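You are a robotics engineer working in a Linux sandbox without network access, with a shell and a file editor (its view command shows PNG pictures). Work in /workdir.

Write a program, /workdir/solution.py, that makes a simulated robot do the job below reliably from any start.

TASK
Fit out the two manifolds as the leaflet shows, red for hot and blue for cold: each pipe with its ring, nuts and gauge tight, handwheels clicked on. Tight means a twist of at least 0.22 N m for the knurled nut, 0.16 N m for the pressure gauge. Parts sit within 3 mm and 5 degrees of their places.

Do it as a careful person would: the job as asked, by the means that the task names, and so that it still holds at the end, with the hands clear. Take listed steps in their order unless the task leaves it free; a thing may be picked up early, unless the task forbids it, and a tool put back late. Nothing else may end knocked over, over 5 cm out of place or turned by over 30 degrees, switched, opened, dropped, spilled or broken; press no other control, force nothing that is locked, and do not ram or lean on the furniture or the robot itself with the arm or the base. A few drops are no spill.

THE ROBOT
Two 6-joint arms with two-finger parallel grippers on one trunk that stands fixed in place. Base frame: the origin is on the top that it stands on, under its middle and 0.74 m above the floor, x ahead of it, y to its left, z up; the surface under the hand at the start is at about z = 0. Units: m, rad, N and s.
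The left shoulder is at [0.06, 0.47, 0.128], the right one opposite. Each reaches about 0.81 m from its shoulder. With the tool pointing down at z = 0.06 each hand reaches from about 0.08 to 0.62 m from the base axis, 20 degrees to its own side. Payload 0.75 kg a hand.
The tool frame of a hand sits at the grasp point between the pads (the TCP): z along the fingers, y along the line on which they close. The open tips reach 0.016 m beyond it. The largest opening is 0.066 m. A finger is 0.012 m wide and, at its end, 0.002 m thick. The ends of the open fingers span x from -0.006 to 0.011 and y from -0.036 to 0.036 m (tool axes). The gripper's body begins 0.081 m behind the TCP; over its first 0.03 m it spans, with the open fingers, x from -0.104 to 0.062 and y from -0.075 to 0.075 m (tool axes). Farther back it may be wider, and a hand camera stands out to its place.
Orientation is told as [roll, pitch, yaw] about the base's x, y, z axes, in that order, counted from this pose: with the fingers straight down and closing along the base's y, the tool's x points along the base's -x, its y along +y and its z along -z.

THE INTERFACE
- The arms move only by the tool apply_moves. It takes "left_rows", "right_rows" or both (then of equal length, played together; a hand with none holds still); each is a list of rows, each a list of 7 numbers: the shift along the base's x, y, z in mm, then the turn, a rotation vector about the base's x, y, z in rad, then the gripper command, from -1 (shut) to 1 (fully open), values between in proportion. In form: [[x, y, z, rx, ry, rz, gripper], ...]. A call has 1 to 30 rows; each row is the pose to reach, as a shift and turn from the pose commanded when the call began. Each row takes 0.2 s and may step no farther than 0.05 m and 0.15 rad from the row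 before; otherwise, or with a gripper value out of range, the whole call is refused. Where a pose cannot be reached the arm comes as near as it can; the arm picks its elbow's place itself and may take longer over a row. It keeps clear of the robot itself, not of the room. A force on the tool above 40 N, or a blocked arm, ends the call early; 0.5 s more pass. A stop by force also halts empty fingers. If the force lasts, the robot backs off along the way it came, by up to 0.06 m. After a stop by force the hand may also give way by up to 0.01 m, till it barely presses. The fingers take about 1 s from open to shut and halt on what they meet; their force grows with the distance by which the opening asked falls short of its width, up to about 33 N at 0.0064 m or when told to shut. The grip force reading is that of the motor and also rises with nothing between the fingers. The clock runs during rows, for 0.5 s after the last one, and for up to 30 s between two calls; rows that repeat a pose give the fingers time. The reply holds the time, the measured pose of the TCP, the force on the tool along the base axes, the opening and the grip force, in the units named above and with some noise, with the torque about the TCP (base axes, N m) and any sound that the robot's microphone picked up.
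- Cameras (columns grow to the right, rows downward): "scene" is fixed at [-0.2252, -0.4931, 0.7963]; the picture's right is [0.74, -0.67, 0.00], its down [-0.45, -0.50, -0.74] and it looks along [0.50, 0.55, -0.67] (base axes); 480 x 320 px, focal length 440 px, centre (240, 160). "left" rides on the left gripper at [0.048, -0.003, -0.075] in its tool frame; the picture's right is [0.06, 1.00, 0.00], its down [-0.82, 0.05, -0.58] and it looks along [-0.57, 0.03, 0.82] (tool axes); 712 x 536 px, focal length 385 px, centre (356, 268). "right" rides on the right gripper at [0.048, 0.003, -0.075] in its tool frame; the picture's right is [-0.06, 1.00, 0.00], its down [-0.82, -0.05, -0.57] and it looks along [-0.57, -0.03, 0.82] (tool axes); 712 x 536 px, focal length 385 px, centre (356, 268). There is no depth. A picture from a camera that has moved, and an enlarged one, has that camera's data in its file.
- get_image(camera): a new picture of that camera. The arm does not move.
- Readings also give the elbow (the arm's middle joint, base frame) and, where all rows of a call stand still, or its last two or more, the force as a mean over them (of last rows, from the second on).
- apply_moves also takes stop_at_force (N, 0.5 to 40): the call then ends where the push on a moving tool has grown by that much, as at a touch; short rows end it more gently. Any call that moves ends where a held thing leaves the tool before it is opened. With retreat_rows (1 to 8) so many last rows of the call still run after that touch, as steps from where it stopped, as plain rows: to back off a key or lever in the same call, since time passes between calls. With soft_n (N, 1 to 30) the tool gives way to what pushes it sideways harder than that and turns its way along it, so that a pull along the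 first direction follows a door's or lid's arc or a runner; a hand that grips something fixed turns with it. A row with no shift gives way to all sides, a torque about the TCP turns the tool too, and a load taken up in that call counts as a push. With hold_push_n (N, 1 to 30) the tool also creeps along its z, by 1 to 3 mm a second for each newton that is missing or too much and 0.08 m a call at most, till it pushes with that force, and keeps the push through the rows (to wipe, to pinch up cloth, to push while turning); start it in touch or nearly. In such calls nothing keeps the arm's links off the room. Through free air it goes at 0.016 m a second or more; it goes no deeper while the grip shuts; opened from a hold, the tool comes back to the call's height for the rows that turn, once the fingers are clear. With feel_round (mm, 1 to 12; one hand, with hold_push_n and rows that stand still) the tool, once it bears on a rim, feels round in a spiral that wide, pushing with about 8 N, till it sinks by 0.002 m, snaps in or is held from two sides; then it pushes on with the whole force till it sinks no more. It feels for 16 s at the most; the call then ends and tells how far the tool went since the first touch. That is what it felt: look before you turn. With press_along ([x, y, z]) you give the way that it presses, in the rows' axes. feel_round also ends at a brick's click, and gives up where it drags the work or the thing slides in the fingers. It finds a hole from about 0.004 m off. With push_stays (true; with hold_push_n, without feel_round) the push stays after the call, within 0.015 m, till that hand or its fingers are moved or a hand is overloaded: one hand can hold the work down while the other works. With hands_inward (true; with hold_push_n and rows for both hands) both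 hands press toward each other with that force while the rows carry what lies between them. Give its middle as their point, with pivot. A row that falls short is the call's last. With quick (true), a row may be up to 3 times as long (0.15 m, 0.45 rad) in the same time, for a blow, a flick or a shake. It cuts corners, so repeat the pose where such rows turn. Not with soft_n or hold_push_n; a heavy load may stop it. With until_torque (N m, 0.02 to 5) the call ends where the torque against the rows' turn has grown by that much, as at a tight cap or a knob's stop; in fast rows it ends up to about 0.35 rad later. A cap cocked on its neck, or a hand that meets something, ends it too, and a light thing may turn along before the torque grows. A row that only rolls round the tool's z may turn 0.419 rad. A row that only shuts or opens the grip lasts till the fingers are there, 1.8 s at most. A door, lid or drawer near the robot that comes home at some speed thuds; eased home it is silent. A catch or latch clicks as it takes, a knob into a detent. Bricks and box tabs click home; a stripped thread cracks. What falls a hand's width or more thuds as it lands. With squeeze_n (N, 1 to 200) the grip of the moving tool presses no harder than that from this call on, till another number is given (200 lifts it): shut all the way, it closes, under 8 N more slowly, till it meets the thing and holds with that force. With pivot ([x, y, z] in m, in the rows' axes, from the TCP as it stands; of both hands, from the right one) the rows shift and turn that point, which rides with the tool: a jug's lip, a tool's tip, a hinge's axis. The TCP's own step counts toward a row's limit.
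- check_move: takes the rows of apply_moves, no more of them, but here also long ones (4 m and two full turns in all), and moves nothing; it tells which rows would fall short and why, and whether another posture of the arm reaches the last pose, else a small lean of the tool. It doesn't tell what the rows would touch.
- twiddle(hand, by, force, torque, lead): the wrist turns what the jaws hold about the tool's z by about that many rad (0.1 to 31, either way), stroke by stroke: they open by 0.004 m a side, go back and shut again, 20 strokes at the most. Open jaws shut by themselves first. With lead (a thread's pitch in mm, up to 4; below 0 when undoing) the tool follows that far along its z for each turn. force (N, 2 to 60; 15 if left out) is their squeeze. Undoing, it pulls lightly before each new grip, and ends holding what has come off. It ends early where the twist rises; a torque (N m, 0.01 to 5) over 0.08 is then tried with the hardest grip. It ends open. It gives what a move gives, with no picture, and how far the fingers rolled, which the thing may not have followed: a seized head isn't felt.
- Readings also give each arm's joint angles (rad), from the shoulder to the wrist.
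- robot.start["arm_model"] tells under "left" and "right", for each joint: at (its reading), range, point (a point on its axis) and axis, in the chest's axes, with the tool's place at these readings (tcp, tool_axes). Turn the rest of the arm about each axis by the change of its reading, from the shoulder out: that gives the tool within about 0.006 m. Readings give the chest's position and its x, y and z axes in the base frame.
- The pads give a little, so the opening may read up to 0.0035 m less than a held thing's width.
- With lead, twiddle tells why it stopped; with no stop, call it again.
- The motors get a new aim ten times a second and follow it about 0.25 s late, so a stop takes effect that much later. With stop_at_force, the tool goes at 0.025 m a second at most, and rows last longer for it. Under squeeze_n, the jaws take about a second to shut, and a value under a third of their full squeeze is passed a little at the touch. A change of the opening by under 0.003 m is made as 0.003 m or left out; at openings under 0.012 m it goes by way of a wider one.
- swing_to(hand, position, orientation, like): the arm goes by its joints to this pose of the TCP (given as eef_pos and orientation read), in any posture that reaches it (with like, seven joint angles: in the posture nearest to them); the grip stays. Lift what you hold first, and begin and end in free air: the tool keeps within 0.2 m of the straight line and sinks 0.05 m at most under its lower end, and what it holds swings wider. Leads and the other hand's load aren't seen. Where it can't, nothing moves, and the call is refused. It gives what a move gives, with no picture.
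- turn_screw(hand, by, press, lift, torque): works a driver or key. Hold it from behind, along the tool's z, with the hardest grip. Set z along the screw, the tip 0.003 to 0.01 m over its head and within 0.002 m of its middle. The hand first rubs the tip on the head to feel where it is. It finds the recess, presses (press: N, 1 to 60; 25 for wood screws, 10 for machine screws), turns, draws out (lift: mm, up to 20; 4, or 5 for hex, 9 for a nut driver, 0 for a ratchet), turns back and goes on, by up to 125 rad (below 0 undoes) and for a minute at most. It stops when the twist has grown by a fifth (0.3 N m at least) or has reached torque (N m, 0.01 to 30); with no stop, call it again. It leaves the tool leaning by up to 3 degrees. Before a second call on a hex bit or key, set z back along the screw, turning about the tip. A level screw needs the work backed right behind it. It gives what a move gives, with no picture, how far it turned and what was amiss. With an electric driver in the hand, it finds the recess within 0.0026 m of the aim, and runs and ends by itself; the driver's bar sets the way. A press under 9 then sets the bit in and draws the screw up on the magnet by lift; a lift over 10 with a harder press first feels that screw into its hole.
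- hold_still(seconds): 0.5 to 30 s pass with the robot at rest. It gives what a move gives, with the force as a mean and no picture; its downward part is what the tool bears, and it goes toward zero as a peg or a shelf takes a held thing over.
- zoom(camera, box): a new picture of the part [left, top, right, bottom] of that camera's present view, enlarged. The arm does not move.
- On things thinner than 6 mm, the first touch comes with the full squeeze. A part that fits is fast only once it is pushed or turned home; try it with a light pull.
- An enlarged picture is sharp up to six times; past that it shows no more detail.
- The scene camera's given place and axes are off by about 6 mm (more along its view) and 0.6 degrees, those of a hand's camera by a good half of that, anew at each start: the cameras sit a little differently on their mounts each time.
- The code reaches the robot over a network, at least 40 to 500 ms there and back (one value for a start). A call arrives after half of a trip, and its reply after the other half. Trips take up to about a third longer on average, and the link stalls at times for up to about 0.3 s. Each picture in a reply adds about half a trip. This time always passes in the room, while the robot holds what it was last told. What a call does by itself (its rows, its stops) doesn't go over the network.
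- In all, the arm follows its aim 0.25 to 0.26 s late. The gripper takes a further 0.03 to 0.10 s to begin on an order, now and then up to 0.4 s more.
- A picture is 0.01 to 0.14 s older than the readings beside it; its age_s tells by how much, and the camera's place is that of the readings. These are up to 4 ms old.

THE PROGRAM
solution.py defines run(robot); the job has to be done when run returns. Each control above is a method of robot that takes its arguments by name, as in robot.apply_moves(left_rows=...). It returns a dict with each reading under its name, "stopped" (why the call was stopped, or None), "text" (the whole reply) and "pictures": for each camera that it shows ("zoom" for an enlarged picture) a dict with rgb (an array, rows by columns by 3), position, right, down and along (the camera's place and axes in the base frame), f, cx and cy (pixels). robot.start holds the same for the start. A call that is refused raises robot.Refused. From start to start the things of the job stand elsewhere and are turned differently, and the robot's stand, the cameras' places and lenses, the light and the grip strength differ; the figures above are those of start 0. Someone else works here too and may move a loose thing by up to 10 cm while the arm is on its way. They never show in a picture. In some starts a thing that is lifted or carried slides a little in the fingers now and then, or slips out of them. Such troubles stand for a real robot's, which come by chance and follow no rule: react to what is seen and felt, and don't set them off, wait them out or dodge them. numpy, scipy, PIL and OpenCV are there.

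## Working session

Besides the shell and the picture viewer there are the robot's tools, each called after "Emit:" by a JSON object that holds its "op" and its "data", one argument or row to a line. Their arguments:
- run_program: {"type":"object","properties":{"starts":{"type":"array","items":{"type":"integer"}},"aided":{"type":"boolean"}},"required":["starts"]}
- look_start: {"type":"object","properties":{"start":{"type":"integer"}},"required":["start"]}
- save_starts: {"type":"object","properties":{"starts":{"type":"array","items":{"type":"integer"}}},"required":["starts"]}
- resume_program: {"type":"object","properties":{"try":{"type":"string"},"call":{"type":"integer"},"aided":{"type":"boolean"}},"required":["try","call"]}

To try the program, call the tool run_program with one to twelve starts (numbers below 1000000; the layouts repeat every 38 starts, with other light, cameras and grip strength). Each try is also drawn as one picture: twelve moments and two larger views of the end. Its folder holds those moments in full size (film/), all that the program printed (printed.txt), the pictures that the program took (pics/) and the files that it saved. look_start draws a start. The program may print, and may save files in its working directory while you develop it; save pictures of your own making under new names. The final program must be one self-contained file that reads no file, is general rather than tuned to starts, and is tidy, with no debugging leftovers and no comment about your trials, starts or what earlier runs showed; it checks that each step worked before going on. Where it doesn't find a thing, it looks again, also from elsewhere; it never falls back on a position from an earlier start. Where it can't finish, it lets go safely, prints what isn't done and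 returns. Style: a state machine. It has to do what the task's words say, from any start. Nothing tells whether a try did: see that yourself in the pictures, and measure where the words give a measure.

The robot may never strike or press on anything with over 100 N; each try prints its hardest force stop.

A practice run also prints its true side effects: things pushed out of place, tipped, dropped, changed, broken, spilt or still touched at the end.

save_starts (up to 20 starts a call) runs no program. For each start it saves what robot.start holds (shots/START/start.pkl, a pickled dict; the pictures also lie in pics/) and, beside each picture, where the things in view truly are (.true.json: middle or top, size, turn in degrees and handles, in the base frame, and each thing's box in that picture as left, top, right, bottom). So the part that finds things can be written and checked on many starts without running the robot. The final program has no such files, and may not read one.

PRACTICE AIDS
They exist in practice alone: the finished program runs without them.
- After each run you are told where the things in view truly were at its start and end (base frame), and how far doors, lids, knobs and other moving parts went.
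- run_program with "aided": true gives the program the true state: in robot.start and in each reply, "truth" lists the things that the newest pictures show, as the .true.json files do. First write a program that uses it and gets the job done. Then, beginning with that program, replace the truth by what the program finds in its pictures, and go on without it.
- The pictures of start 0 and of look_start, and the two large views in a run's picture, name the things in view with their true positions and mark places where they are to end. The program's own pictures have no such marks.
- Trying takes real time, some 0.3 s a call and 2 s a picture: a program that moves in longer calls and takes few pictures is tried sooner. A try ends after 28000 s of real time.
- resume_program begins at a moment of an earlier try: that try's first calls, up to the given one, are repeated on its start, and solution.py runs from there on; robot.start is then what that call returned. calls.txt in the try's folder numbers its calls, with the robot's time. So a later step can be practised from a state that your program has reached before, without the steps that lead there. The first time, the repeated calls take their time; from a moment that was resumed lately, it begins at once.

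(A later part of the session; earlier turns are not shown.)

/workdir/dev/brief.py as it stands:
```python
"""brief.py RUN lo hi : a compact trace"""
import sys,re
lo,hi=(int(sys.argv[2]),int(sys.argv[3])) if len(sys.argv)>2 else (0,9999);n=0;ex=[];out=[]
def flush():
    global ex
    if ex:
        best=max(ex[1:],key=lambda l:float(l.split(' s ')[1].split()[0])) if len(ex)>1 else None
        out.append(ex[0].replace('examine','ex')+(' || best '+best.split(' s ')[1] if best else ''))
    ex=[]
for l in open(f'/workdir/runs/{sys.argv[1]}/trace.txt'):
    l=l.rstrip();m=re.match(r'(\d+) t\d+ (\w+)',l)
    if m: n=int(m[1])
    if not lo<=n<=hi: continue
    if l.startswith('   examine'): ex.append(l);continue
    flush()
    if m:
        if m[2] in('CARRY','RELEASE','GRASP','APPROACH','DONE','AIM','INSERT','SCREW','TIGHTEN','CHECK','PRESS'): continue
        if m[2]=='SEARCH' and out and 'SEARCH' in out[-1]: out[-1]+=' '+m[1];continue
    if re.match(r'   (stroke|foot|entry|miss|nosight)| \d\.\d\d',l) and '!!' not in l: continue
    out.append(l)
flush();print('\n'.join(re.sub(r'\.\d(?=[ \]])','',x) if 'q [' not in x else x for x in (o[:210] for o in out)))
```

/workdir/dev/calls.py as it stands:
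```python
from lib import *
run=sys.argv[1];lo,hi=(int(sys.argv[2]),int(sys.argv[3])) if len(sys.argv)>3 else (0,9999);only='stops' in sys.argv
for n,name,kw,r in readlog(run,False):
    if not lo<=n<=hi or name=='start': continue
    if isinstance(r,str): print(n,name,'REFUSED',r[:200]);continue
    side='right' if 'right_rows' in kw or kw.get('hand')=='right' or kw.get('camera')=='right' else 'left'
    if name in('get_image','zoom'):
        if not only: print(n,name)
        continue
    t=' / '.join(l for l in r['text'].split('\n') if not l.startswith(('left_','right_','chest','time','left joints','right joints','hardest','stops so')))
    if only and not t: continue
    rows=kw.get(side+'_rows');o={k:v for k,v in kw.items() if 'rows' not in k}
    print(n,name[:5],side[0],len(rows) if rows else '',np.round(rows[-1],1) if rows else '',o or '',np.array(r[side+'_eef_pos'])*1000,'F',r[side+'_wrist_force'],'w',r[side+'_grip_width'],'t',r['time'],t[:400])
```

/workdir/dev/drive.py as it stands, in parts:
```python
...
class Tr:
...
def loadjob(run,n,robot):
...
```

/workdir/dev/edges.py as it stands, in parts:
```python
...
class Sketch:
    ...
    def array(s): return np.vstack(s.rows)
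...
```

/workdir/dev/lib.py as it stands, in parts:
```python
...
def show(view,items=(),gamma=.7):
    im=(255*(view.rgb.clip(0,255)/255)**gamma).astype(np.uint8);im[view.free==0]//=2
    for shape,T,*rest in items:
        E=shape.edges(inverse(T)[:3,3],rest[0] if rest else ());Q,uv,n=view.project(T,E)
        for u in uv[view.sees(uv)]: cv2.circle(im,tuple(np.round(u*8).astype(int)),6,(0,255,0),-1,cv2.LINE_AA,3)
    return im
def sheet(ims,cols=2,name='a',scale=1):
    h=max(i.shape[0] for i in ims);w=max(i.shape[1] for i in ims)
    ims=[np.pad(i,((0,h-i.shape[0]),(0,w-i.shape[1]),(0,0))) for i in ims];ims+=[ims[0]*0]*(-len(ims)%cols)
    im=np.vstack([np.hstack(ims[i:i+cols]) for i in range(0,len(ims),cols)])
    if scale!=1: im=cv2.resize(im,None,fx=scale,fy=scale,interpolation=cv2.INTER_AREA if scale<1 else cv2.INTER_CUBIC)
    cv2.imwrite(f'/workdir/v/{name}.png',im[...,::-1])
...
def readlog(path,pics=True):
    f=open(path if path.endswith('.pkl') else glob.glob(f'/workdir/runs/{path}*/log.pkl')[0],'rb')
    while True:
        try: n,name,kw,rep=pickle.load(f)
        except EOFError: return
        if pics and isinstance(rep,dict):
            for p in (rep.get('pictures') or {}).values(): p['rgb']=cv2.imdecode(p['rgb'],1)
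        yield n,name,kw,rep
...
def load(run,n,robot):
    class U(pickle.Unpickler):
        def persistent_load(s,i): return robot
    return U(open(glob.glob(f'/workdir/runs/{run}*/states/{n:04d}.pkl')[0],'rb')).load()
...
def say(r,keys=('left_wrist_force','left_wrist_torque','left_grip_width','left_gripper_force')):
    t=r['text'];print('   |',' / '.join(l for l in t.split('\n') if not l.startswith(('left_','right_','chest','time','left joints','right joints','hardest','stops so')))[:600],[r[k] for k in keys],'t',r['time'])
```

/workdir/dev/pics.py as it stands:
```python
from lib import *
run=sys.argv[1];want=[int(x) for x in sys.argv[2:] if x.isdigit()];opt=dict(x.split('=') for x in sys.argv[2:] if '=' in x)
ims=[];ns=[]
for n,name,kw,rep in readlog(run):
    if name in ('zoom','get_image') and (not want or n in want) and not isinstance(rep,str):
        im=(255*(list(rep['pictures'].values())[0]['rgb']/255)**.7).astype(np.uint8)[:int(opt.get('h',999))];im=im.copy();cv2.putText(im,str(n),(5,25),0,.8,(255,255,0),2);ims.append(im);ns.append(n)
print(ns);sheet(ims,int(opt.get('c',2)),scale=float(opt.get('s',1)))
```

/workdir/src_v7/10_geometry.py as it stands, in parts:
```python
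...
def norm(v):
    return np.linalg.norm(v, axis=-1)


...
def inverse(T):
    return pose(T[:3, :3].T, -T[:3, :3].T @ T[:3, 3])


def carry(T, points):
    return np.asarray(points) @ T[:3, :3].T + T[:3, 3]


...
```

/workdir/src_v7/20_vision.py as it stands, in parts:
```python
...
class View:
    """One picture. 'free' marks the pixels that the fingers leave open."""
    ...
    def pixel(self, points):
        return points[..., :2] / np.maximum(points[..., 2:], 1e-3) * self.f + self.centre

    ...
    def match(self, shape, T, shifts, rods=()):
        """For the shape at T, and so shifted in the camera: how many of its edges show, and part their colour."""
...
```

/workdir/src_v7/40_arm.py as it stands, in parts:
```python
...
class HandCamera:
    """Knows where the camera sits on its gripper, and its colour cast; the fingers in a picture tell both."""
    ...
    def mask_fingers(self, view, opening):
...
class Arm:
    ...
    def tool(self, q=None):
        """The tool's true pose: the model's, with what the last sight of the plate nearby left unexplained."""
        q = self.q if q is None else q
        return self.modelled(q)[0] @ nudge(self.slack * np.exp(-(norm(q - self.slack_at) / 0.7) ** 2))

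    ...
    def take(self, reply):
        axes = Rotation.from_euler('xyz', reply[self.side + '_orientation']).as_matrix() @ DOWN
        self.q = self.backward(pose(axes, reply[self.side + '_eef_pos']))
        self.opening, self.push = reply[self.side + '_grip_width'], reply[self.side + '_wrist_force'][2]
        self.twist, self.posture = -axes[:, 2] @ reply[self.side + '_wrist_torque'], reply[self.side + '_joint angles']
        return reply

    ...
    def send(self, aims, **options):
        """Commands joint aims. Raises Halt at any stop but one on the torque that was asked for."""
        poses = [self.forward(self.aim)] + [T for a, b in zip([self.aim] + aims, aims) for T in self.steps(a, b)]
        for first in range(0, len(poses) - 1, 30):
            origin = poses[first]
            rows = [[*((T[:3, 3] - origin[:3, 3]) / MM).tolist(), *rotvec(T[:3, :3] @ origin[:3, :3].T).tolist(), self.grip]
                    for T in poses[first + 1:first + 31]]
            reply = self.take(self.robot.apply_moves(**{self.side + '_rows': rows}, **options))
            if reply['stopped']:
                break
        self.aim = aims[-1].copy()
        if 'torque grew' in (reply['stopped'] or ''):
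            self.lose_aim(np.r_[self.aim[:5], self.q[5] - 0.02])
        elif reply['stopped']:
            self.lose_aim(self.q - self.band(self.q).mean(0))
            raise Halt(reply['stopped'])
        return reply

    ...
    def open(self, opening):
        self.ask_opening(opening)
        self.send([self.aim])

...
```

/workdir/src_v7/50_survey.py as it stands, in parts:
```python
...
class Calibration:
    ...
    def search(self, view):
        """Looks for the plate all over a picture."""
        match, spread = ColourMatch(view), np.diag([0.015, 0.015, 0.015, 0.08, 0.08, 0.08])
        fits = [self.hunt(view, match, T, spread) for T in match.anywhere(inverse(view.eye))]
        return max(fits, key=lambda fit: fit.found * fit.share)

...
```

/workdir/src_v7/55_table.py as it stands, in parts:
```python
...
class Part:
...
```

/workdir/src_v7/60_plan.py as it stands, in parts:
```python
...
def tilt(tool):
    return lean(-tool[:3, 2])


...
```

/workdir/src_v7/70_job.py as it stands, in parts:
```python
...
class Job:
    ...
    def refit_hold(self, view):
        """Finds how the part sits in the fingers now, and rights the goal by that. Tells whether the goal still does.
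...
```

View /workdir/v/a.png

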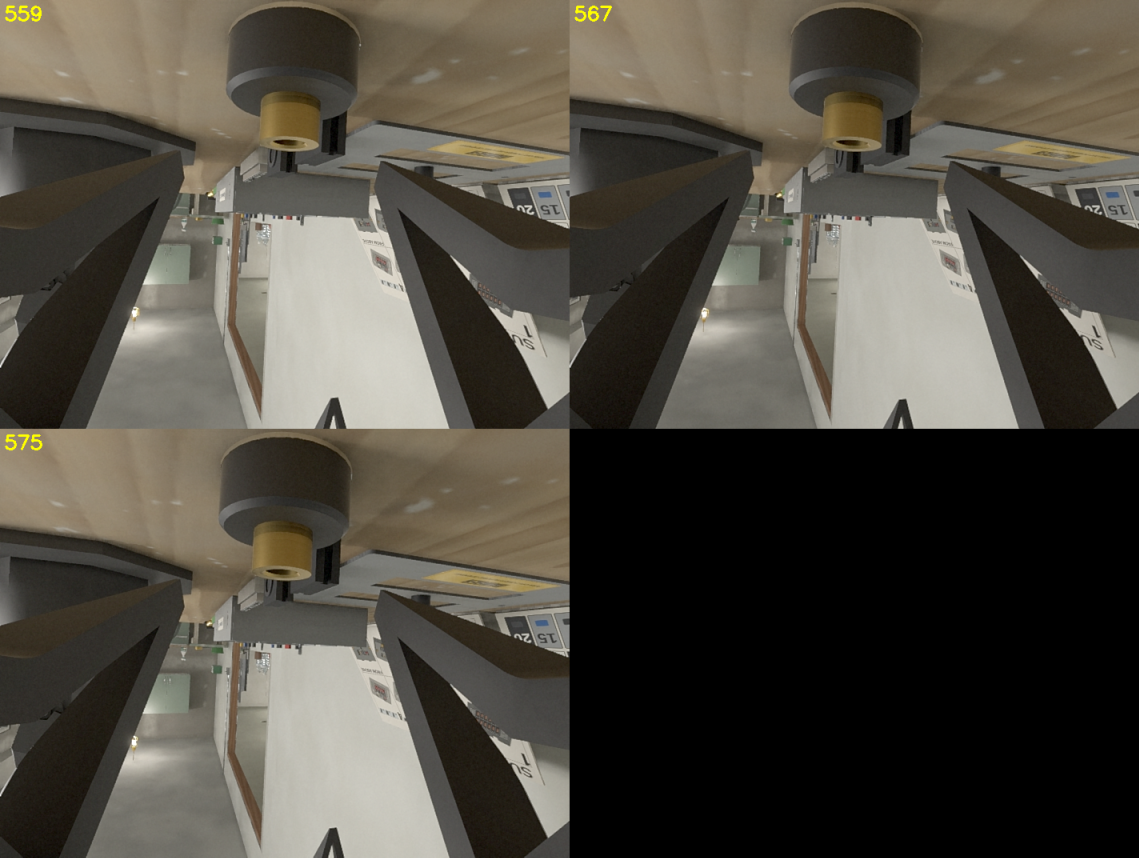

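```bash
cd /workdir; for r in runs/0{29,30,31,32,33,36,37}_*; do c=$(grep -c "left the tool;" $r/trace.txt 2>/dev/null); [ -n "$c" ] && echo -n "${r#runs/}:$c "; done; echo; cd dev; python - <<'E'
from lib import *
import collections
for run in sorted(glob.glob('/workdir/runs/03[137]_*/log.pkl')):
    prev=None;last=None
    for n,name,kw,r in readlog(run,False):
        if not isinstance(r,dict) or 'text' not in r: continue
        if 'left the tool;' in (r.get('stopped') or ''):
            side='right' if 'right_rows' in kw else 'left';rows=np.array(kw[side+'_rows'])
            print(run[14:-8],n,side,r['stopped'][:18],'of',len(rows),'from',np.array(prev[side+'_eef_pos'])*1000,'at',np.array(r[side+'_eef_pos'])*1000,'w',prev[side+'_grip_width'],'F',prev[side+'_gripper_force'],[l for l in r['text'].split('\n') if 'heard' in l])
        if 'left_eef_pos' in r: prev=r
E
```

```text
029_start11:0 029_start23:0 029_start25:0 029_start27:0 029_start34:0 029_start36:0 030_start36:0 031_start0:0 031_start14:0 031_start20:2 031_start27:0 031_start29:0 031_start3:0 031_start32:0 031_start33:0 031_start5:0 031_start9:0 033_start1:1 033_start17:2 033_start18:0 033_start19:0 033_start21:0 033_start22:0 033_start24:1 033_start26:0 033_start28:0 033_start4:0 033_start6:0 033_start7:0 036_start17:0 036_start38:0 036_start40:0 036_start41:0 036_start43:0 036_start68:0 036_start69:0 036_start73:0 036_start74:0 036_start75:0 037_start17:1 037_start18:1 037_start55:0 037_start56:0 037_start57:1 037_start58:1 037_start59:1 037_start64:1 037_start65:0 037_start68:0 
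031_start20 331 left stopped in row 1 ( of 1 from [375.3 171.9 104.3] at [377.5 170.3 105.5] w 0.0183 F 9.3 []
031_start20 435 left stopped in row 11  of 25 from [ 178.9 -187.1   21.4] at [ 170.5 -157.5  212. ] w 0.0316 F 32.7 ['heard: thud']
033_start1 294 left stopped in row 1 ( of 1 from [275.4  47.1 100.7] at [283.9  46.7 101.4] w 0.0268 F 12.3 []
033_start17 569 left stopped in row 5 ( of 30 from [167.7 154.4  26.6] at [169.1 153.6 118. ] w 0.0314 F 32.9 []
033_start17 974 left stopped in row 1 ( of 1 from [286.8 116.1 106.5] at [296.7 117.2 106.7] w 0.0201 F 6.2 []
033_start24 458 left stopped in row 5 ( of 18 from [160.1  78.8  27.2] at [160.9  81.  115.2] w 0.032 F 30.7 []
037_start17 204 left stopped in row 5 ( of 30 from [149.7 234.1  22.5] at [149.5 235.4 116.7] w 0.032 F 33.6 []
037_start18 548 left stopped in row 8 ( of 28 from [ 294.  -208.    20.3] at [ 290.9 -188.2  185.8] w 0.0488 F 32.8 []
037_start57 456 left stopped in row 6 ( of 25 from [163.2  95.3  23.9] at [162.8  94.1 133.8] w 0.0312 F 32.6 []
037_start58 610 left stopped in row 5 ( of 30 from [159.  149.2  36.8] at [156.  149.4 138.9] w 0.0485 F 33.2 []
037_start59 406 left stopped in row 6 ( of 19 from [155.6  85.1  20.5] at [157.4  85.1 129.9] w 0.0313 F 31.7 []
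037_start64 718 right stopped in row 8 ( of 30 from [ 537.2 -176.9   39.8] at [ 538.3 -177.8  173.8] w 0.0482 F 32.4 []
```

```bash
cd /workdir/dev; python brief.py 037_start57 180 215 | cut -c1-200; python calls.py 037_start57 190 200 | cut -c1-330; python - <<'E'
from lib import *
for n,name,kw,r in readlog('037_start57',False):
    if 190<=n<=198 and 'left_elbow' in r: print(n,r['left_elbow'],r['left_joint angles'])
E
```

```text
   ex 189 ring s 0.81 moved [0 0 -0] T-me [0 -0 1] tilt 0
189 t314 CHOOSE l ring on the cold manifold
   left [131.0 322.0 4.5] tilt 0.20 q [-1.2 -0.2 2.6 0.1 0.9 0.3] crowd 0.1
   ex 191 ring s 0.95 moved [-0 -0 -1] T-me [0 1 1] tilt 0
   !! HALT 195 stopped in row 9 (left hand): the arm was blocked (upper arm on something outside); the commanded pose is now the measured one
   hold 201 share 0.79 shift [0 0 -1] turn 0 T-me [-0 -0 0] tilt 0
   ex 213 ring s 0.78 moved [0 0 -0] T-me [0 -0 1] tilt 0
213 t357 CHOOSE l nut on the hot manifold
   left [181.2 -6.7 12.5] tilt 0.00 q [-1.3 0.6 1.4 0.0 1.2 -0.3] crowd 0.4
   ex 216 nut s 0.85 moved [0 -0 0] T-me [0 0 -0] tilt 0
190 apply l 29 [-139.8  247.4 -113.7    0.2    0.1   -0.5    0.1]  [122.9 320.3  61.7] F [3.7, -5.9, 2.0] w 0.0369 t 321.9 the left upper arm leant on something, up to 38 N
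191 get_image
192 apply l 7 [  0.6   6.8 -47.7   0.   -0.    0.    0.1]  [124.6 325.1  17.9] F [1.2, -2.5, 13.4] w 0.0369 t 324.2 
193 apply l 1 [ 1.7 -4.1  5.  -0.  -0.   0.   0.1]  [124.9 325.   18.1] F [-1.5, 1.8, -3.2] w 0.0369 t 325.0 
194 apply l 1 [ 0.  0.  0.  0.  0.  0. -1.] {'squeeze_n': 200} [124.6 324.7  18.2] F [1.4, -1.1, -0.1] w 0.0208 t 326.2 
195 apply l 28 [ 145.2 -231.2  169.8   -0.     0.    -0.    -1. ]  [122.9 322.4 164.4] F [0.4, -3.5, 4.5] w 0.0208 t 328.6 the left upper arm leant on something, up to 36 N / stopped in row 9 (left hand): the arm was blocked (upper arm on something outside); the commanded pose is now the measured one
196 apply l 1 [ 0.  0.  0.  0.  0.  0. -1.]  [123.  322.6 164.2] F [0.1, -4.0, 5.2] w 0.0208 t 329.5 
197 apply l 6 [-0.4  1.2 48.2 -0.   0.  -0.  -1. ]  [123.3 321.5 205.3] F [3.9, -10.5, -6.3] w 0.0208 t 331.3 the left upper arm leant on something, up to 37 N
198 swing l   {'hand': 'left', 'position': [0.1233505051223663, 0.32136521951579883, 0.2106023011284872], 'orientation': [-0.06346097969345843, 0.21102924908549747, -1.5713677462345377], 'like': [1.189, -0.496, 0.0, 2.138, -0.017, 1.74, -0.375]} [123.1 321.8 205.4] F [1.6, -4.5, -4.5] w 0.0208 t 332.1 the left upper arm leant on
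199 apply l 30 [ 147.1 -158.3  106.6    0.2    0.     3.1   -1. ]  [269.1 163.7 312.6] F [-5.3, 4.3, -3.1] w 0.0208 t 338.9 the left upper arm leant on something, up to 25 N
200 apply l 9 [  -0.4    0.6 -138.3    0.     0.     0.    -1. ]  [269.3 165.6 173.2] F [-4.2, 4.6, -2.3] w 0.0208 t 341.4 
190 [0.047, 0.5039, 0.432] [1.204, -0.316, 0.0, 2.51, -0.028, 1.173, -0.323]
192 [0.06, 0.4701, 0.4341] [1.19, -0.197, 0.0, 2.597, -0.038, 0.963, -0.314]
193 [0.06, 0.4701, 0.4341] [1.185, -0.197, 0.0, 2.595, -0.035, 0.963, -0.321]
194 [0.06, 0.4701, 0.4341] [1.187, -0.197, 0.0, 2.595, -0.033, 0.963, -0.321]
195 [0.027, 0.554, 0.42] [1.192, -0.496, 0.0, 2.271, -0.019, 1.583, -0.361]
196 [0.0259, 0.5539, 0.4201] [1.19, -0.496, 0.0, 2.272, -0.019, 1.583, -0.361]
197 [0.0259, 0.5539, 0.4201] [1.189, -0.496, 0.0, 2.138, -0.017, 1.74, -0.375]
198 [0.0259, 0.5539, 0.4201] [1.19, -0.496, 0.0, 2.136, -0.017, 1.742, -0.374]
```

```bash
cd /workdir; grep -l "leant" runs/03*/calls.txt 2>/dev/null | head; head -5 runs/032_start39/calls.txt; cd dev; cat > texts.py <<'E'
"""texts.py GLOB : unusual lines in the replies"""
from lib import *
import collections,re
for run in sorted(glob.glob(f'/workdir/runs/{sys.argv[1]}/log.pkl')):
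    c=collections.defaultdict(list)
    for n,name,kw,r in readlog(run,False):
        if not isinstance(r,dict) or 'text' not in r or name=='start': continue
        for l in r['text'].split('\n'):
            if l and not l.startswith(('left_','right_','chest','time','left joints','right joints','hardest','stops so')) and 'torque grew' not in l and name!='get_image' and l!='heard: snap':
                c[re.sub(r'[\d.]+','#',l)[:70]].append((n,*re.findall(r'up to (\d+) N',l)))
    c={k:v for k,v in c.items() if re.search(sys.argv[2] if len(sys.argv)>2 else '.',k)}
    if c: print(run[14:-8],{k:(len(v),v[:6]) for k,v in c.items()})
E
python texts.py '0[23][0-9]_*' 'lean|block|touch|struck|hit' | grep -E '^0(29|3)' | cut -c1-420
```

```text
1 1.2 s swing_to
2 2.0 s swing_to
3 3.6 s apply_moves
4 5.6 s apply_moves
5 5.6 s get_image
033_start19 {'the left upper arm leant on something, up to # N': (1, [(178, '31')])}
033_start24 {'the left upper arm leant on something, up to # N': (2, [(194, '7'), (200, '10')])}
037_start57 {'the left upper arm leant on something, up to # N': (5, [(190, '38'), (195, '36'), (197, '37'), (198, '37'), (199, '25')]), 'stopped in row # (left hand): the arm was blocked (upper arm on someth': (1, [(195,)])}
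```

```bash
cd /workdir/dev; t() { awk -v lo=$2 -v hi=$3 '/^[0-9]+ t/{n=$1} n>=lo&&n<=hi' ../runs/037_start$1/trace.txt | grep -v -E "^[0-9]+ t[0-9]+ (CARRY|APPROACH|GRASP|AIM|INSERT|RELEASE|DONE)" | cut -c1-160; echo; }; t 58 150 200; t 59 72 105; t 64 138 185; t 68 580 620
```

```text
151 t251 CHOOSE l ring on the cold manifold
   left [510.6 267.7 4.5] tilt 0.40 q [-0.6 0.7 1.3 0.4 1.3 1.1] crowd 0.5
   examine 154 ring s 0.83 moved [-0.9 -1.1 0.0] T-me [1.0 1.2 0.5] tilt 0
   miss [-0.3 -0.8 1.1] w 0.0211 hold [2.6 0.0 12.8]
   hold 159 share 0.69 shift [3.6 -0.0 -6.6] turn 11.0 T-me [0.1 -1.0 -8.0] tilt 0
   hold 161 share 0.75 shift [0.2 0.0 -0.5] turn 0.1 T-me [0.9 0.2 -8.2] tilt 11
   entry [-0.2 -0.0 0.2] slack [0.1 -0.0 0.4] tilt 0.59 q5 0.8
   !! HALT 179 the part did not go in
   hold 183 share 0.82 shift [-4.2 -0.0 7.0] turn 0.0 T-me [0.4 0.3 -0.6] tilt 3
   hold 185 share 0.82 shift [-0.0 0.0 0.0] turn 0.1 T-me [0.3 -0.4 -0.4] tilt 2
   entry [0.2 0.2 0.2] slack [-0.0 -0.1 0.4] tilt 0.59 q5 1.1
   foot [0.6 0.4 0.6] F 6.9
194 t315 CHECK l 
   examine 196 ring s 0.78 moved [0.9 -0.3 -0.6] T-me [0.0 0.3 1.1] tilt 0
196 t319 CHOOSE l ring on the cold manifold
   left [521.5 139.8 4.5] tilt 0.40 q [-0.7 0.7 1.3 0.3 0.9 -0.9] crowd 0.5
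   examine 198 ring s 0.90 moved [-1.1 -0.5 0.0] T-me [0.3 0.4 0.5] tilt 0
   miss [0.1 0.6 1.2] w 0.0209 hold [4.7 -0.0 12.8]

   !! HALT 90 the part did not go in
   hold 94 share 0.82 shift [-0.9 -0.0 3.0] turn 2.2 T-me [0.3 -0.6 -0.3] tilt 2
   entry [0.0 0.0 0.0] slack [-0.1 0.0 -0.3] tilt 0.02 q5 0.4
   foot [-0.2 0.3 0.8] F 8.9
104 t165 CHECK l 
   examine 106 blue pipe s 0.82 moved [-0.1 -0.9 -1.6] T-me [0.1 0.9 1.6] tilt 0

139 t262 CHOOSE l ring on the hot manifold
   left [162.5 58.4 4.5] tilt 0.00 q [-1.3 0.4 1.7 -0.0 1.0 0.2] crowd 0.2
   examine 142 ring s 0.96 moved [0.0 -0.6 -1.0] T-me [-0.9 0.5 1.5] tilt 0
   miss [0.6 0.0 0.9] w 0.0209 hold [2.9 -0.0 12.1]
   hold 147 share 0.75 shift [1.4 -0.0 -3.9] turn 37.0 T-me [0.7 -0.7 -2.9] tilt 0
   hold 150 share 0.72 shift [0.0 -0.1 0.0] turn 0.0 T-me [-0.1 -1.5 -4.0] tilt 36
   entry [-0.2 0.1 0.1] slack [-0.3 0.5 0.6] tilt 0.65 q5 -1.7
   !! HALT 168 the part did not go in
   hold 172 share 0.71 shift [-1.9 0.1 2.7] turn 0.0 T-me [-0.4 -0.6 0.7] tilt 21
   entry [0.1 -0.2 0.3] slack [-0.2 0.4 0.5] tilt 0.65 q5 -1.3
   foot [-0.4 -0.1 2.9] F 12.8

   hold 585 share 0.86 shift [-0.0 0.1 -0.3] turn 0.7 T-me [0.7 -0.3 -1.7] tilt 1
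   entry [0.0 0.0 0.0] slack [-0.1 -0.1 -0.0] tilt 0.24 q5 0.1
   !! HALT 603 the part did not go in
   hold 607 share 0.85 shift [0.8 0.0 -0.5] turn 10.0 T-me [0.7 0.4 -0.8] tilt 9
   hold 609 share 0.86 shift [0.0 0.0 0.0] turn 0.2 T-me [-0.1 0.8 -0.6] tilt 0
   entry [0.0 0.0 0.0] slack [-0.2 -0.2 0.1] tilt 0.42 q5 1.1
   foot [-0.1 -1.5 1.1] F 10.0
```

```bash
cd /workdir/dev; cat holdpic.py; ls ../runs/037_start58/states | grep -E "^01[5]" ; ls ../runs/037_start64/states | grep -E "^014"; python pics.py 037_start58 159 161 c=2 h=330; cp ../v/a.png /tmp/a1.png;  python pics.py 037_start64 147 150 c=2 h=330; python -c "
import cv2,numpy as np
cv2.imwrite('/workdir/v/a.png',np.vstack([cv2.imread('/tmp/a1.png'),cv2.imread('/workdir/v/a.png')]))"
```

```text
"""holdpic.py RUN n.. : held part overlay"""
from drive import *
run=sys.argv[1];want=[int(x) for x in sys.argv[2:]];ims=[]
for w in want:
    n0=max(n for n in (int(os.path.basename(p)[:4]) for p in glob.glob(f'/workdir/runs/{run}/states/*carry.pkl')) if n<=w)
    class R: n=0
    Tr.robot=R;job,state=loadjob(run,n0,R);a=job.arm
    for n,name,kw,rep in readlog(run):
        if name=='apply_moves' and n<w: a.take(rep)
        if n==w:
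            v=View(rep['pictures'][a.side],a.camera.balance);a.camera.mask_fingers(v,a.opening);job.goal=a.tool();Tr.fits=[];_b=job.hold
            job.refit_hold(v);print(f1(job.hold[:3,3]),f1(job.hold[:3,2],1))
            ims+=[cv2.resize(im[:330,190:520],None,fx=1.7,fy=1.7,interpolation=cv2.INTER_CUBIC) for im in (show(v),show(v,[(job.part.kind.shape,inverse(a.camera.mount)@job.hold)]))];break
sheet(ims,2)
0151_choose.pkl
0157_carry.pkl
0159_carry.pkl
0145_carry.pkl
0147_carry.pkl
[159, 161]
[147, 150]
```

View /workdir/v/a.png

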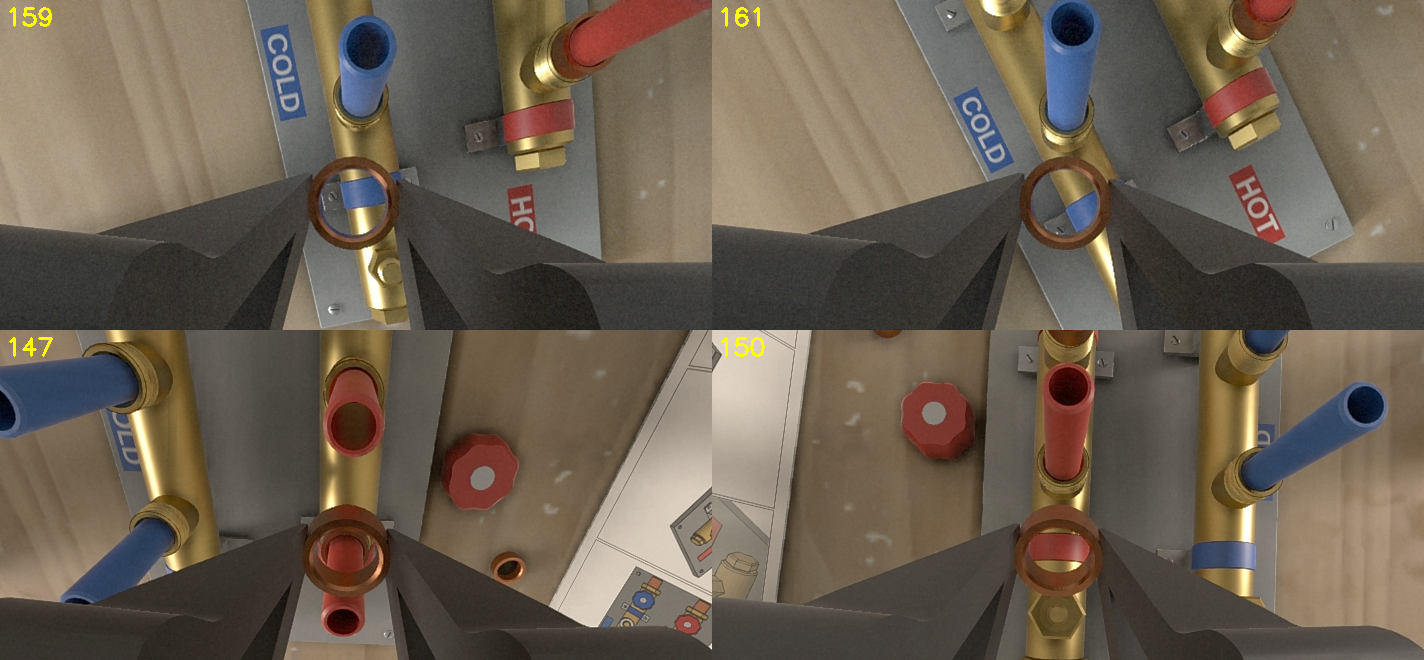

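```bash
cd /workdir/dev; cat > holdset.py <<'E'
"""collects every look at a held part in aided runs: view, hold before, true part pose in the camera (by my calibration)"""
from drive import *
import re
out=[]
for run in sorted(sum((glob.glob(f'/workdir/runs/{g}') for g in sys.argv[2:]),[])):
    name=os.path.basename(run);calls=[];n0=None;cur=None
    for l in open(run+'/trace.txt'):
        m=re.match(r'(\d+) t\d+ (\w+)',l)
        if m and m[2]=='CARRY': n0=int(m[1])
        if m and m[2]=='CHOOSE': cur=l
        if m and m[2]=='GRASP': first=True
        m=re.match(r'   hold (\d+) share ([\d.]+) shift \[(.*?)\] turn ([\d.]+) T-me \[(.*?)\] tilt (\d+)',l)
        if m:
            if first and sys.argv[1] in cur: calls.append((n0,int(m[1]),l.strip(),np.array(m[3].split(),float),np.array(m[5].split(),float),int(m[6])))
            first=False
    want={c[1]:c for c in calls};last=None
    for n,nm,kw,rep in readlog(name,False):
        if nm=='apply_moves' and isinstance(rep,dict): last=rep
        if n in want:
            class R: n=0
            Tr.robot=R;os.environ['S']='carry';job,state=loadjob(name,want[n][0],R);a=job.arm;a.take(last)
            pic=dict(rep['pictures'][a.side])
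            out.append(dict(run=name,n=n,pic=pic,balance=a.camera.balance,mount=a.camera.mount,opening=a.opening,hold=job.hold,kind=job.part.kind.name,line=want[n][2],tool=a.tool(),shift=want[n][3],tme=want[n][4],tilt=want[n][5]))
pickle.dump(out,open(f'/workdir/v/hold_{sys.argv[1]}.pkl','wb'));print(len(out))
E
time python holdset.py ring '037_*' '036_*' '033_*' '031_*' 2>&1 | tail -3; python - <<'E'
from lib import *
D=pickle.load(open('/workdir/v/hold_ring.pkl','rb'))
S=np.array([d['shift'] for d in D]);T=np.array([d['tme'] for d in D]);print('shift sd',S.std(0),'T-me sd',T.std(0),np.percentile(abs(T),90,0))
for d in D:
    if norm(d['shift'])>2.5 or norm(d['tme'])>2.5 or d['tilt']>4: print(d['run'],d['line'],'holdtilt %.2f'%tilt(d['hold']))
E
```

```text
    pic=dict(rep['pictures'][a.side])
             ~~~~~~~~~~~~~~~^^^^^^^^
KeyError: 'left'
real	0m4.003s
user	0m3.821s
sys	0m0.288s
Traceback (most recent call last):
  File "<stdin>", line 2, in <module>
FileNotFoundError: [Errno 2] No such file or directory: '/workdir/v/hold_ring.pkl'
```

```bash
cd /workdir/dev; sed -i "s/            pic=dict(rep\['pictures'\]\[a.side\])/            if a.side not in (rep.get('pictures') or {}): print('skip',name,n);continue\n            pic=dict(rep['pictures'][a.side])/" holdset.py; time python holdset.py ring '037_*' '036_*' '033_*' '031_*' 2>&1 | tail -5; python - <<'E'
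from lib import *
D=pickle.load(open('/workdir/v/hold_ring.pkl','rb'))
S=np.array([d['shift'] for d in D]);T=np.array([d['tme'] for d in D]);print('shift sd',S.std(0),'T-me sd',T.std(0),np.percentile(abs(T),90,0))
for d in D:
    if norm(d['shift'])>2.5 or norm(d['tme'])>2.5 or d['tilt']>4: print(d['run'],d['line'],'holdtilt %.2f'%tilt(d['hold']))
E
```

```text
skip 031_start3 129
skip 031_start3 149
skip 031_start3 170
skip 031_start3 194
140
shift sd [0.98 0.19 1.13] T-me sd [15.19 23.11 25.5 ] [0.8 1.3 0.9]
031_start0 hold 168 share 0.98 shift [0.9 0.0 -0.1] turn 0.1 T-me [124.0 47.7 -152.9] tilt 0 holdtilt 0.00
031_start0 hold 194 share 0.77 shift [1.0 -0.0 -0.5] turn 0.1 T-me [129.2 -25.0 -154.3] tilt 0 holdtilt 0.20
031_start0 hold 215 share 0.80 shift [0.8 -0.0 0.5] turn 0.1 T-me [-21.3 208.1 -151.6] tilt 0 holdtilt 0.40
031_start0 hold 238 share 0.93 shift [1.2 -0.1 -0.1] turn 0.2 T-me [-10.4 172.6 -153.4] tilt 0 holdtilt 0.20
031_start32 hold 151 share 0.69 shift [-1.1 0.2 4.6] turn 0.0 T-me [-2.2 -2.2 3.1] tilt 0 holdtilt 0.40
031_start9 hold 139 share 0.70 shift [-0.0 0.0 2.6] turn 0.1 T-me [0.1 1.3 -0.6] tilt 0 holdtilt 0.00
033_start17 hold 314 share 0.96 shift [-1.2 -1.1 1.9] turn 0.1 T-me [-0.5 -0.7 -0.4] tilt 1 holdtilt 0.20
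033_start17 hold 362 share 0.96 shift [-5.5 -1.1 0.4] turn 0.1 T-me [1.1 -0.4 -1.1] tilt 0 holdtilt 0.00
033_start17 hold 386 share 0.91 shift [-3.4 -1.1 0.6] turn 0.2 T-me [0.1 -0.2 -0.8] tilt 0 holdtilt 0.00
033_start17 hold 406 share 0.94 shift [-4.1 -1.0 -0.2] turn 0.2 T-me [0.0 -0.4 -0.4] tilt 0 holdtilt 0.00
036_start17 hold 232 share 0.69 shift [-5.1 0.2 -0.7] turn 0.1 T-me [-0.8 -0.9 -0.9] tilt 1 holdtilt 0.40
036_start73 hold 182 share 0.69 shift [-1.7 0.1 6.5] turn 0.0 T-me [-2.5 4.4 4.6] tilt 0 holdtilt 0.40
037_start58 hold 159 share 0.69 shift [3.6 -0.0 -6.6] turn 11.0 T-me [0.1 -1.0 -8.0] tilt 0 holdtilt 0.40
037_start64 hold 147 share 0.75 shift [1.4 -0.0 -3.9] turn 37.0 T-me [0.7 -0.7 -2.9] tilt 0 holdtilt 0.00
real	0m28.304s
user	0m26.145s
sys	0m1.983s
```

```bash
cd /workdir/dev; cat > holdtest.py <<'E'
from lib import *
D=[d for d in pickle.load(open(f'/workdir/v/hold_{sys.argv[1]}.pkl','rb')) if d['run'] not in('031_start0','033_start17','036_start17')]
KINDS={k.name:k for k in [RING,NUT,GAUGE,*PIPES.values(),*WHEELS.values()]}
class O: pass
def mk(d):
    j=Job.__new__(Job);j.arm=O();c=j.arm.camera=HandCamera.__new__(HandCamera);c.mount=d['mount']
    v=View(d['pic'],d['balance']) if d['pic']['rgb'].ndim==3 else View({**d['pic'],'rgb':cv2.imdecode(d['pic']['rgb'],1)},d['balance'])
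    c.mask_fingers(v,d['opening']);j.hold=d['hold'];j.goal=d['tool'];j.part=Part(KINDS[d['kind']],np.eye(4));j.table=O();j.table.failed=[]
    return j,v
_bf=View.best_fit;shares=[]
def bf(s,*a,**k):
    f=_bf(s,*a,**k);shares.append(f.share);return f
View.best_fit=bf
if __name__=='__main__':
    ims=[];R=[]
    for d in D:
        j,v=mk(d);shares.clear();ok=j.refit_hold(v);g=gap(d['hold'],j.hold);sh=(j.hold-d['hold'])[:3,3]*1000
        err=d['tool'][:3,:3].T@d['tme']+d['shift']-sh
        R.append([*sh,*err,shares[0],tilt(d['hold']),len(shares)])
        if norm(err)>2.5 or norm(g[3:5])>.1 or shares[0]<.6 or f"{d['run']}:{d['n']}" in sys.argv:
            print(d['run'],d['n'],'shift',sh,'err',err,'turn %.0f'%(norm(g[3:5])*57.3),np.array(shares[:3]),'tilt %.1f'%tilt(d['hold']))
            sh=j.part.kind.shape;c=v.pixel(carry(inverse(d['mount']),d['hold'][:3,3])).astype(int);r=int(j.part.kind.radius*6000)
            ims+=[cv2.resize(im[max(c[1]-r,0):c[1]+r,c[0]-r:c[0]+r],(340,340),interpolation=cv2.INTER_CUBIC) for im in (show(v,[(sh,inverse(d['mount'])@d['hold'])]),show(v,[(sh,inverse(d['mount'])@j.hold)]))]
    R=np.array(R);print(len(R),'shift rms',np.sqrt((R[:,:3]**2).mean(0)),'err rms',np.sqrt((R[:,3:6]**2).mean(0)))
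    for t in np.unique(R[:,7].round(1)): m=R[:,7].round(1)==t;print(t,m.sum(),'shift',np.median(R[m,:3],0),'err',np.median(R[m,3:6],0),'share',np.percentile(R[m,6],[0,10,50]))
    if ims: sheet(ims[:16],4)
E
python holdtest.py ring
```

```text
031_start32 130 shift [-0.05  0.02  0.23] err [ 0.55 -0.02 -0.23] turn 2 [0.59 0.65 0.65] tilt 0.0
031_start32 151 shift [-1.1   0.17  4.63] err [ 1.54 -0.75 -4.06] turn 0 [0.69] tilt 0.4
036_start69 147 shift [ 0.35  0.14 -0.62] err [ 0.85 -0.14 -0.78] turn 3 [0.57 0.7 ] tilt 0.0
036_start73 182 shift [-1.75  0.08  6.48] err [ 2.93  0.03 -6.18] turn 0 [0.69] tilt 0.4
037_start55 136 shift [0.25 0.1  1.25] err [ 0.88 -0.1  -1.19] turn 2 [0.51 0.57 0.52] tilt 0.4
037_start56 191 shift [-0.32 -0.07  0.97] err [ 0.09 -0.12 -0.38] turn 1 [0.56 0.8 ] tilt 0.4
037_start58 159 shift [ 3.56 -0.02 -6.57] err [-3.92  0.39  6.98] turn 11 [0.54 0.69] tilt 0.4
037_start59 149 shift [ 0.44  0.08 -0.13] err [ 1.66 -0.07 -1.07] turn 3 [0.57 0.67] tilt 0.0
037_start64 147 shift [ 1.44 -0.02 -3.89] err [-0.73  0.72  2.9 ] turn 37 [0.64 0.66 0.62] tilt 0.0
128 shift rms [0.59 0.06 1.22] err rms [0.77 0.44 1.06]
0.0 82 shift [ 0.14  0.03 -0.48] err [ 0.48  0.15 -0.05] share [0.57 0.65 0.87]
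0.2 26 shift [ 0.12  0.03 -0.82] err [0.01 0.25 0.19] share [0.73 0.76 0.84]
0.4 20 shift [0.1  0.04 0.14] err [0.16 0.04 0.33] share [0.51 0.56 0.73]
```

View /workdir/v/a.png

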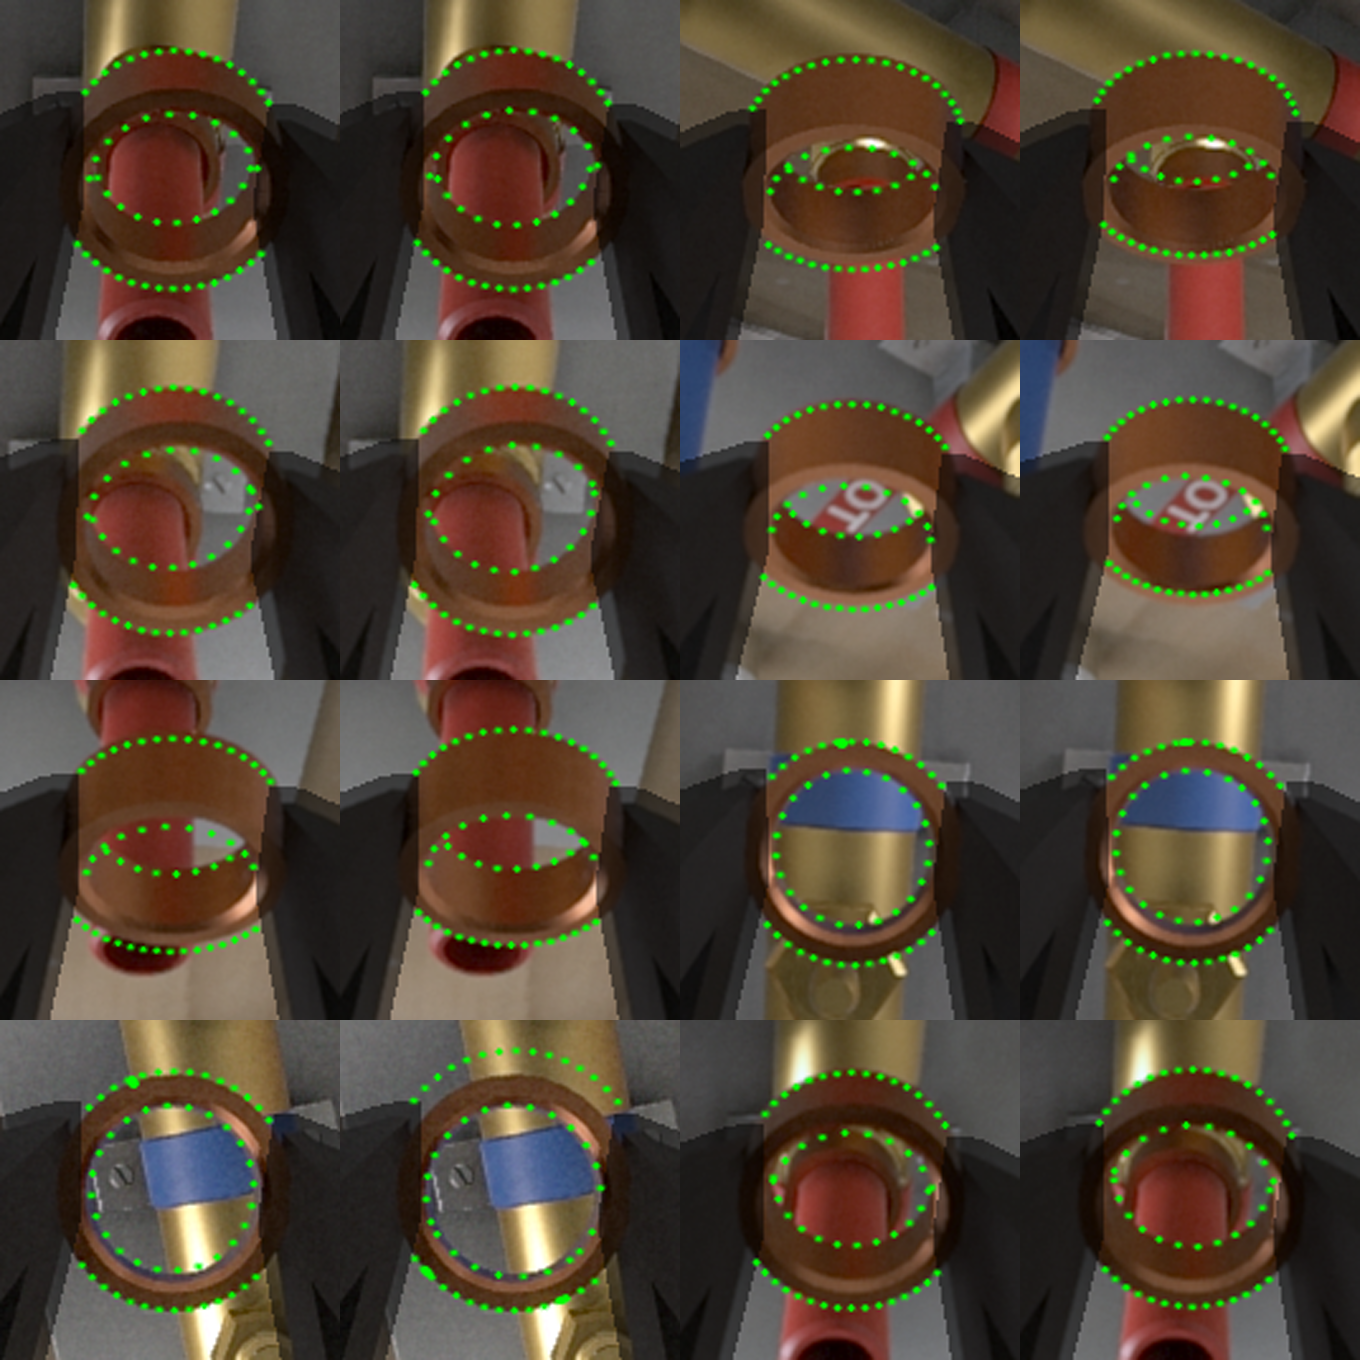

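```bash
cd /workdir/dev; for k in nut gauge pipe handwheel; do python holdset.py $k '037_*' '036_*' '033_*' 2>&1 | tail -1; python holdtest.py $k | cut -c1-170; cp ../v/a.png ../v/hold_$k.png; done
```

```text
136
033_start21 433 shift [ 1.13  0.08 -0.68] err [-4.27  2.6  -1.11] turn 0 [0.88] tilt 0.4
036_start68 442 shift [ 1.64 -0.07 -0.55] err [-1.76  0.7   2.2 ] turn 0 [0.91] tilt 0.6
036_start74 213 shift [ 0.7  -0.06 -0.07] err [-1.8   1.64 -2.35] turn 0 [0.94] tilt 0.0
036_start74 361 shift [ 2.02 -0.07  0.32] err [-1.79  0.82 -1.81] turn 1 [0.86] tilt 0.2
036_start74 440 shift [-0.13 -0.06 -0.56] err [-1.85  0.78 -2.16] turn 3 [0.77] tilt 0.4
036_start75 334 shift [ 0.27  0.03 -0.43] err [-2.27 -0.65 -0.97] turn 0 [0.88] tilt 0.0
037_start55 397 shift [-0.02  0.02 -0.2 ] err [-1.85 -1.62  1.15] turn 0 [0.85] tilt 0.4
037_start59 395 shift [ 0.54 -0.04  0.04] err [-3.55  0.93 -0.9 ] turn 1 [0.9] tilt 0.2
037_start59 497 shift [ 0.6  -0.01 -0.04] err [-2.43 -0.61 -2.28] turn 0 [0.95] tilt 0.2
037_start64 576 shift [ 0.78 -0.03  0.26] err [-0.76  1.33  2.03] turn 0 [0.9] tilt 0.6
121 shift rms [0.64 0.04 0.59] err rms [0.95 0.68 0.97]
0.0 56 shift [ 0.22 -0.02 -0.15] err [-0.35  0.19  0.4 ] share [0.78 0.86 0.91]
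0.2 28 shift [ 0.49 -0.02 -0.18] err [-0.58  0.51  0.49] share [0.76 0.79 0.85]
0.4 22 shift [ 0.32 -0.04 -0.32] err [-0.78  0.32  0.67] share [0.75 0.8  0.87]
0.6 14 shift [ 0.86 -0.02 -0.26] err [-0.7   0.56  1.3 ] share [0.82 0.84 0.9 ]
0.8 1 shift [ 1.12  0.09 -0.23] err [-0.14 -0.39  1.88] share [0.7 0.7 0.7]
37
033_start21 575 shift [ 0.48 -0.   -0.28] err [-3.18  1.01 -1.84] turn 0 [0.96] tilt 0.2
037_start59 638 shift [ 0.39 -0.07 -0.16] err [-2.43 -0.02 -1.99] turn 1 [0.94] tilt 0.2
037_start64 751 shift [-1.69  0.29  2.06] err [ 0.83  0.5  -3.24] turn 4 [0.54 0.5  0.42] tilt 1.0
35 shift rms [0.72 0.07 0.96] err rms [0.91 0.59 0.96]
0.0 7 shift [ 0.27  0.03 -0.24] err [ 0.01  0.11 -0.15] share [0.83 0.88 0.94]
0.2 9 shift [ 0.39  0.02 -0.1 ] err [-0.23  0.14 -0.42] share [0.82 0.82 0.93]
0.4 4 shift [0.33 0.02 0.58] err [-0.33  0.31  0.02] share [0.63 0.68 0.78]
0.6 2 shift [ 0.02 -0.06  0.75] err [ 0.62 -0.11  0.22] share [0.72 0.72 0.72]
0.8 6 shift [-0.09  0.03  0.39] err [ 0.36  0.25 -0.17] share [0.6  0.61 0.74]
1.0 1 shift [-1.69  0.29  2.06] err [ 0.83  0.5  -3.24] share [0.54 0.54 0.54]
1.4 1 shift [ 0.48  0.1  -0.57] err [ 0.41 -0.57  2.06] share [0.8 0.8 0.8]
1.6 1 shift [ 0.69  0.06 -0.51] err [1.78 0.54 0.61] share [0.95 0.95 0.95]
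1.8 1 shift [-0.1  -0.07 -0.62] err [-0.81 -1.21 -0.42] share [0.68 0.68 0.68]
2.2 1 shift [-0.45  0.02 -0.89] err [ 0.15 -1.37  0.92] share [0.61 0.61 0.61]
2.4 2 shift [ 0.23  0.03 -0.27] err [-1.25  0.61  0.9 ] share [0.72 0.72 0.75]
107
033_start21 46 shift [-1.36 -0.05  3.05] err [ 1.45  0.08 -3.55] turn 1 [0.72] tilt 0.0
037_start59 73 shift [ 1.15  0.01 -1.55] err [-1.7   0.08  4.35] turn 1 [0.78] tilt 0.0
98 shift rms [0.53 0.12 1.03] err rms [0.55 0.39 1.12]
0.0 96 shift [ 0.2  -0.01 -0.81] err [-0.33  0.24  0.87] share [0.72 0.81 0.89]
0.2 1 shift [ 0.23 -0.04 -0.65] err [-0.79  0.24  1.33] share [0.83 0.83 0.83]
1.0 1 shift [0.39 0.15 1.78] err [ 0.54 -0.25 -0.45] share [0.89 0.89 0.89]
70
033_start19 521 shift [ 0.42  0.14 -0.5 ] err [-0.79 -0.11  2.39] turn 1 [0.85] tilt 0.4
033_start21 516 shift [ 0.18  0.08 -0.46] err [-2.8   1.35 -1.46] turn 0 [0.9] tilt 0.0
033_start26 562 shift [-0.53  0.09  3.25] err [-0.97  0.44 -0.49] turn 6 [0.83] tilt 0.4
036_start40 543 shift [ 1.32 -0.06 -1.22] err [ 1.19  0.18 -0.08] turn 15 [0.93] tilt 0.6
037_start56 513 shift [-0.47  0.08  2.56] err [-1.13  0.02  0.45] turn 6 [0.8] tilt 0.4
037_start59 571 shift [ 0.42 -0.02  0.49] err [-2.33  1.75 -1.4 ] turn 1 [0.95] tilt 0.4
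64 shift rms [0.7  0.08 1.8 ] err rms [0.84 0.58 1.  ]
0.0 29 shift [ 0.12 -0.05 -0.46] err [-0.33  0.3   0.95] share [0.76 0.8  0.89]
0.2 16 shift [-0.38 -0.02  0.91] err [-0.27 -0.38  0.72] share [0.81 0.82 0.86]
0.4 15 shift [-0.47  0.04  0.92] err [-0.39  0.17  0.24] share [0.8  0.81 0.86]
0.6 3 shift [-0.09 -0.04 -0.42] err [ 0.91 -0.12 -0.08] share [0.93 0.93 0.93]
0.8 1 shift [-0.27  0.02 -0.02] err [0.67 0.45 0.17] share [0.9 0.9 0.9]
```

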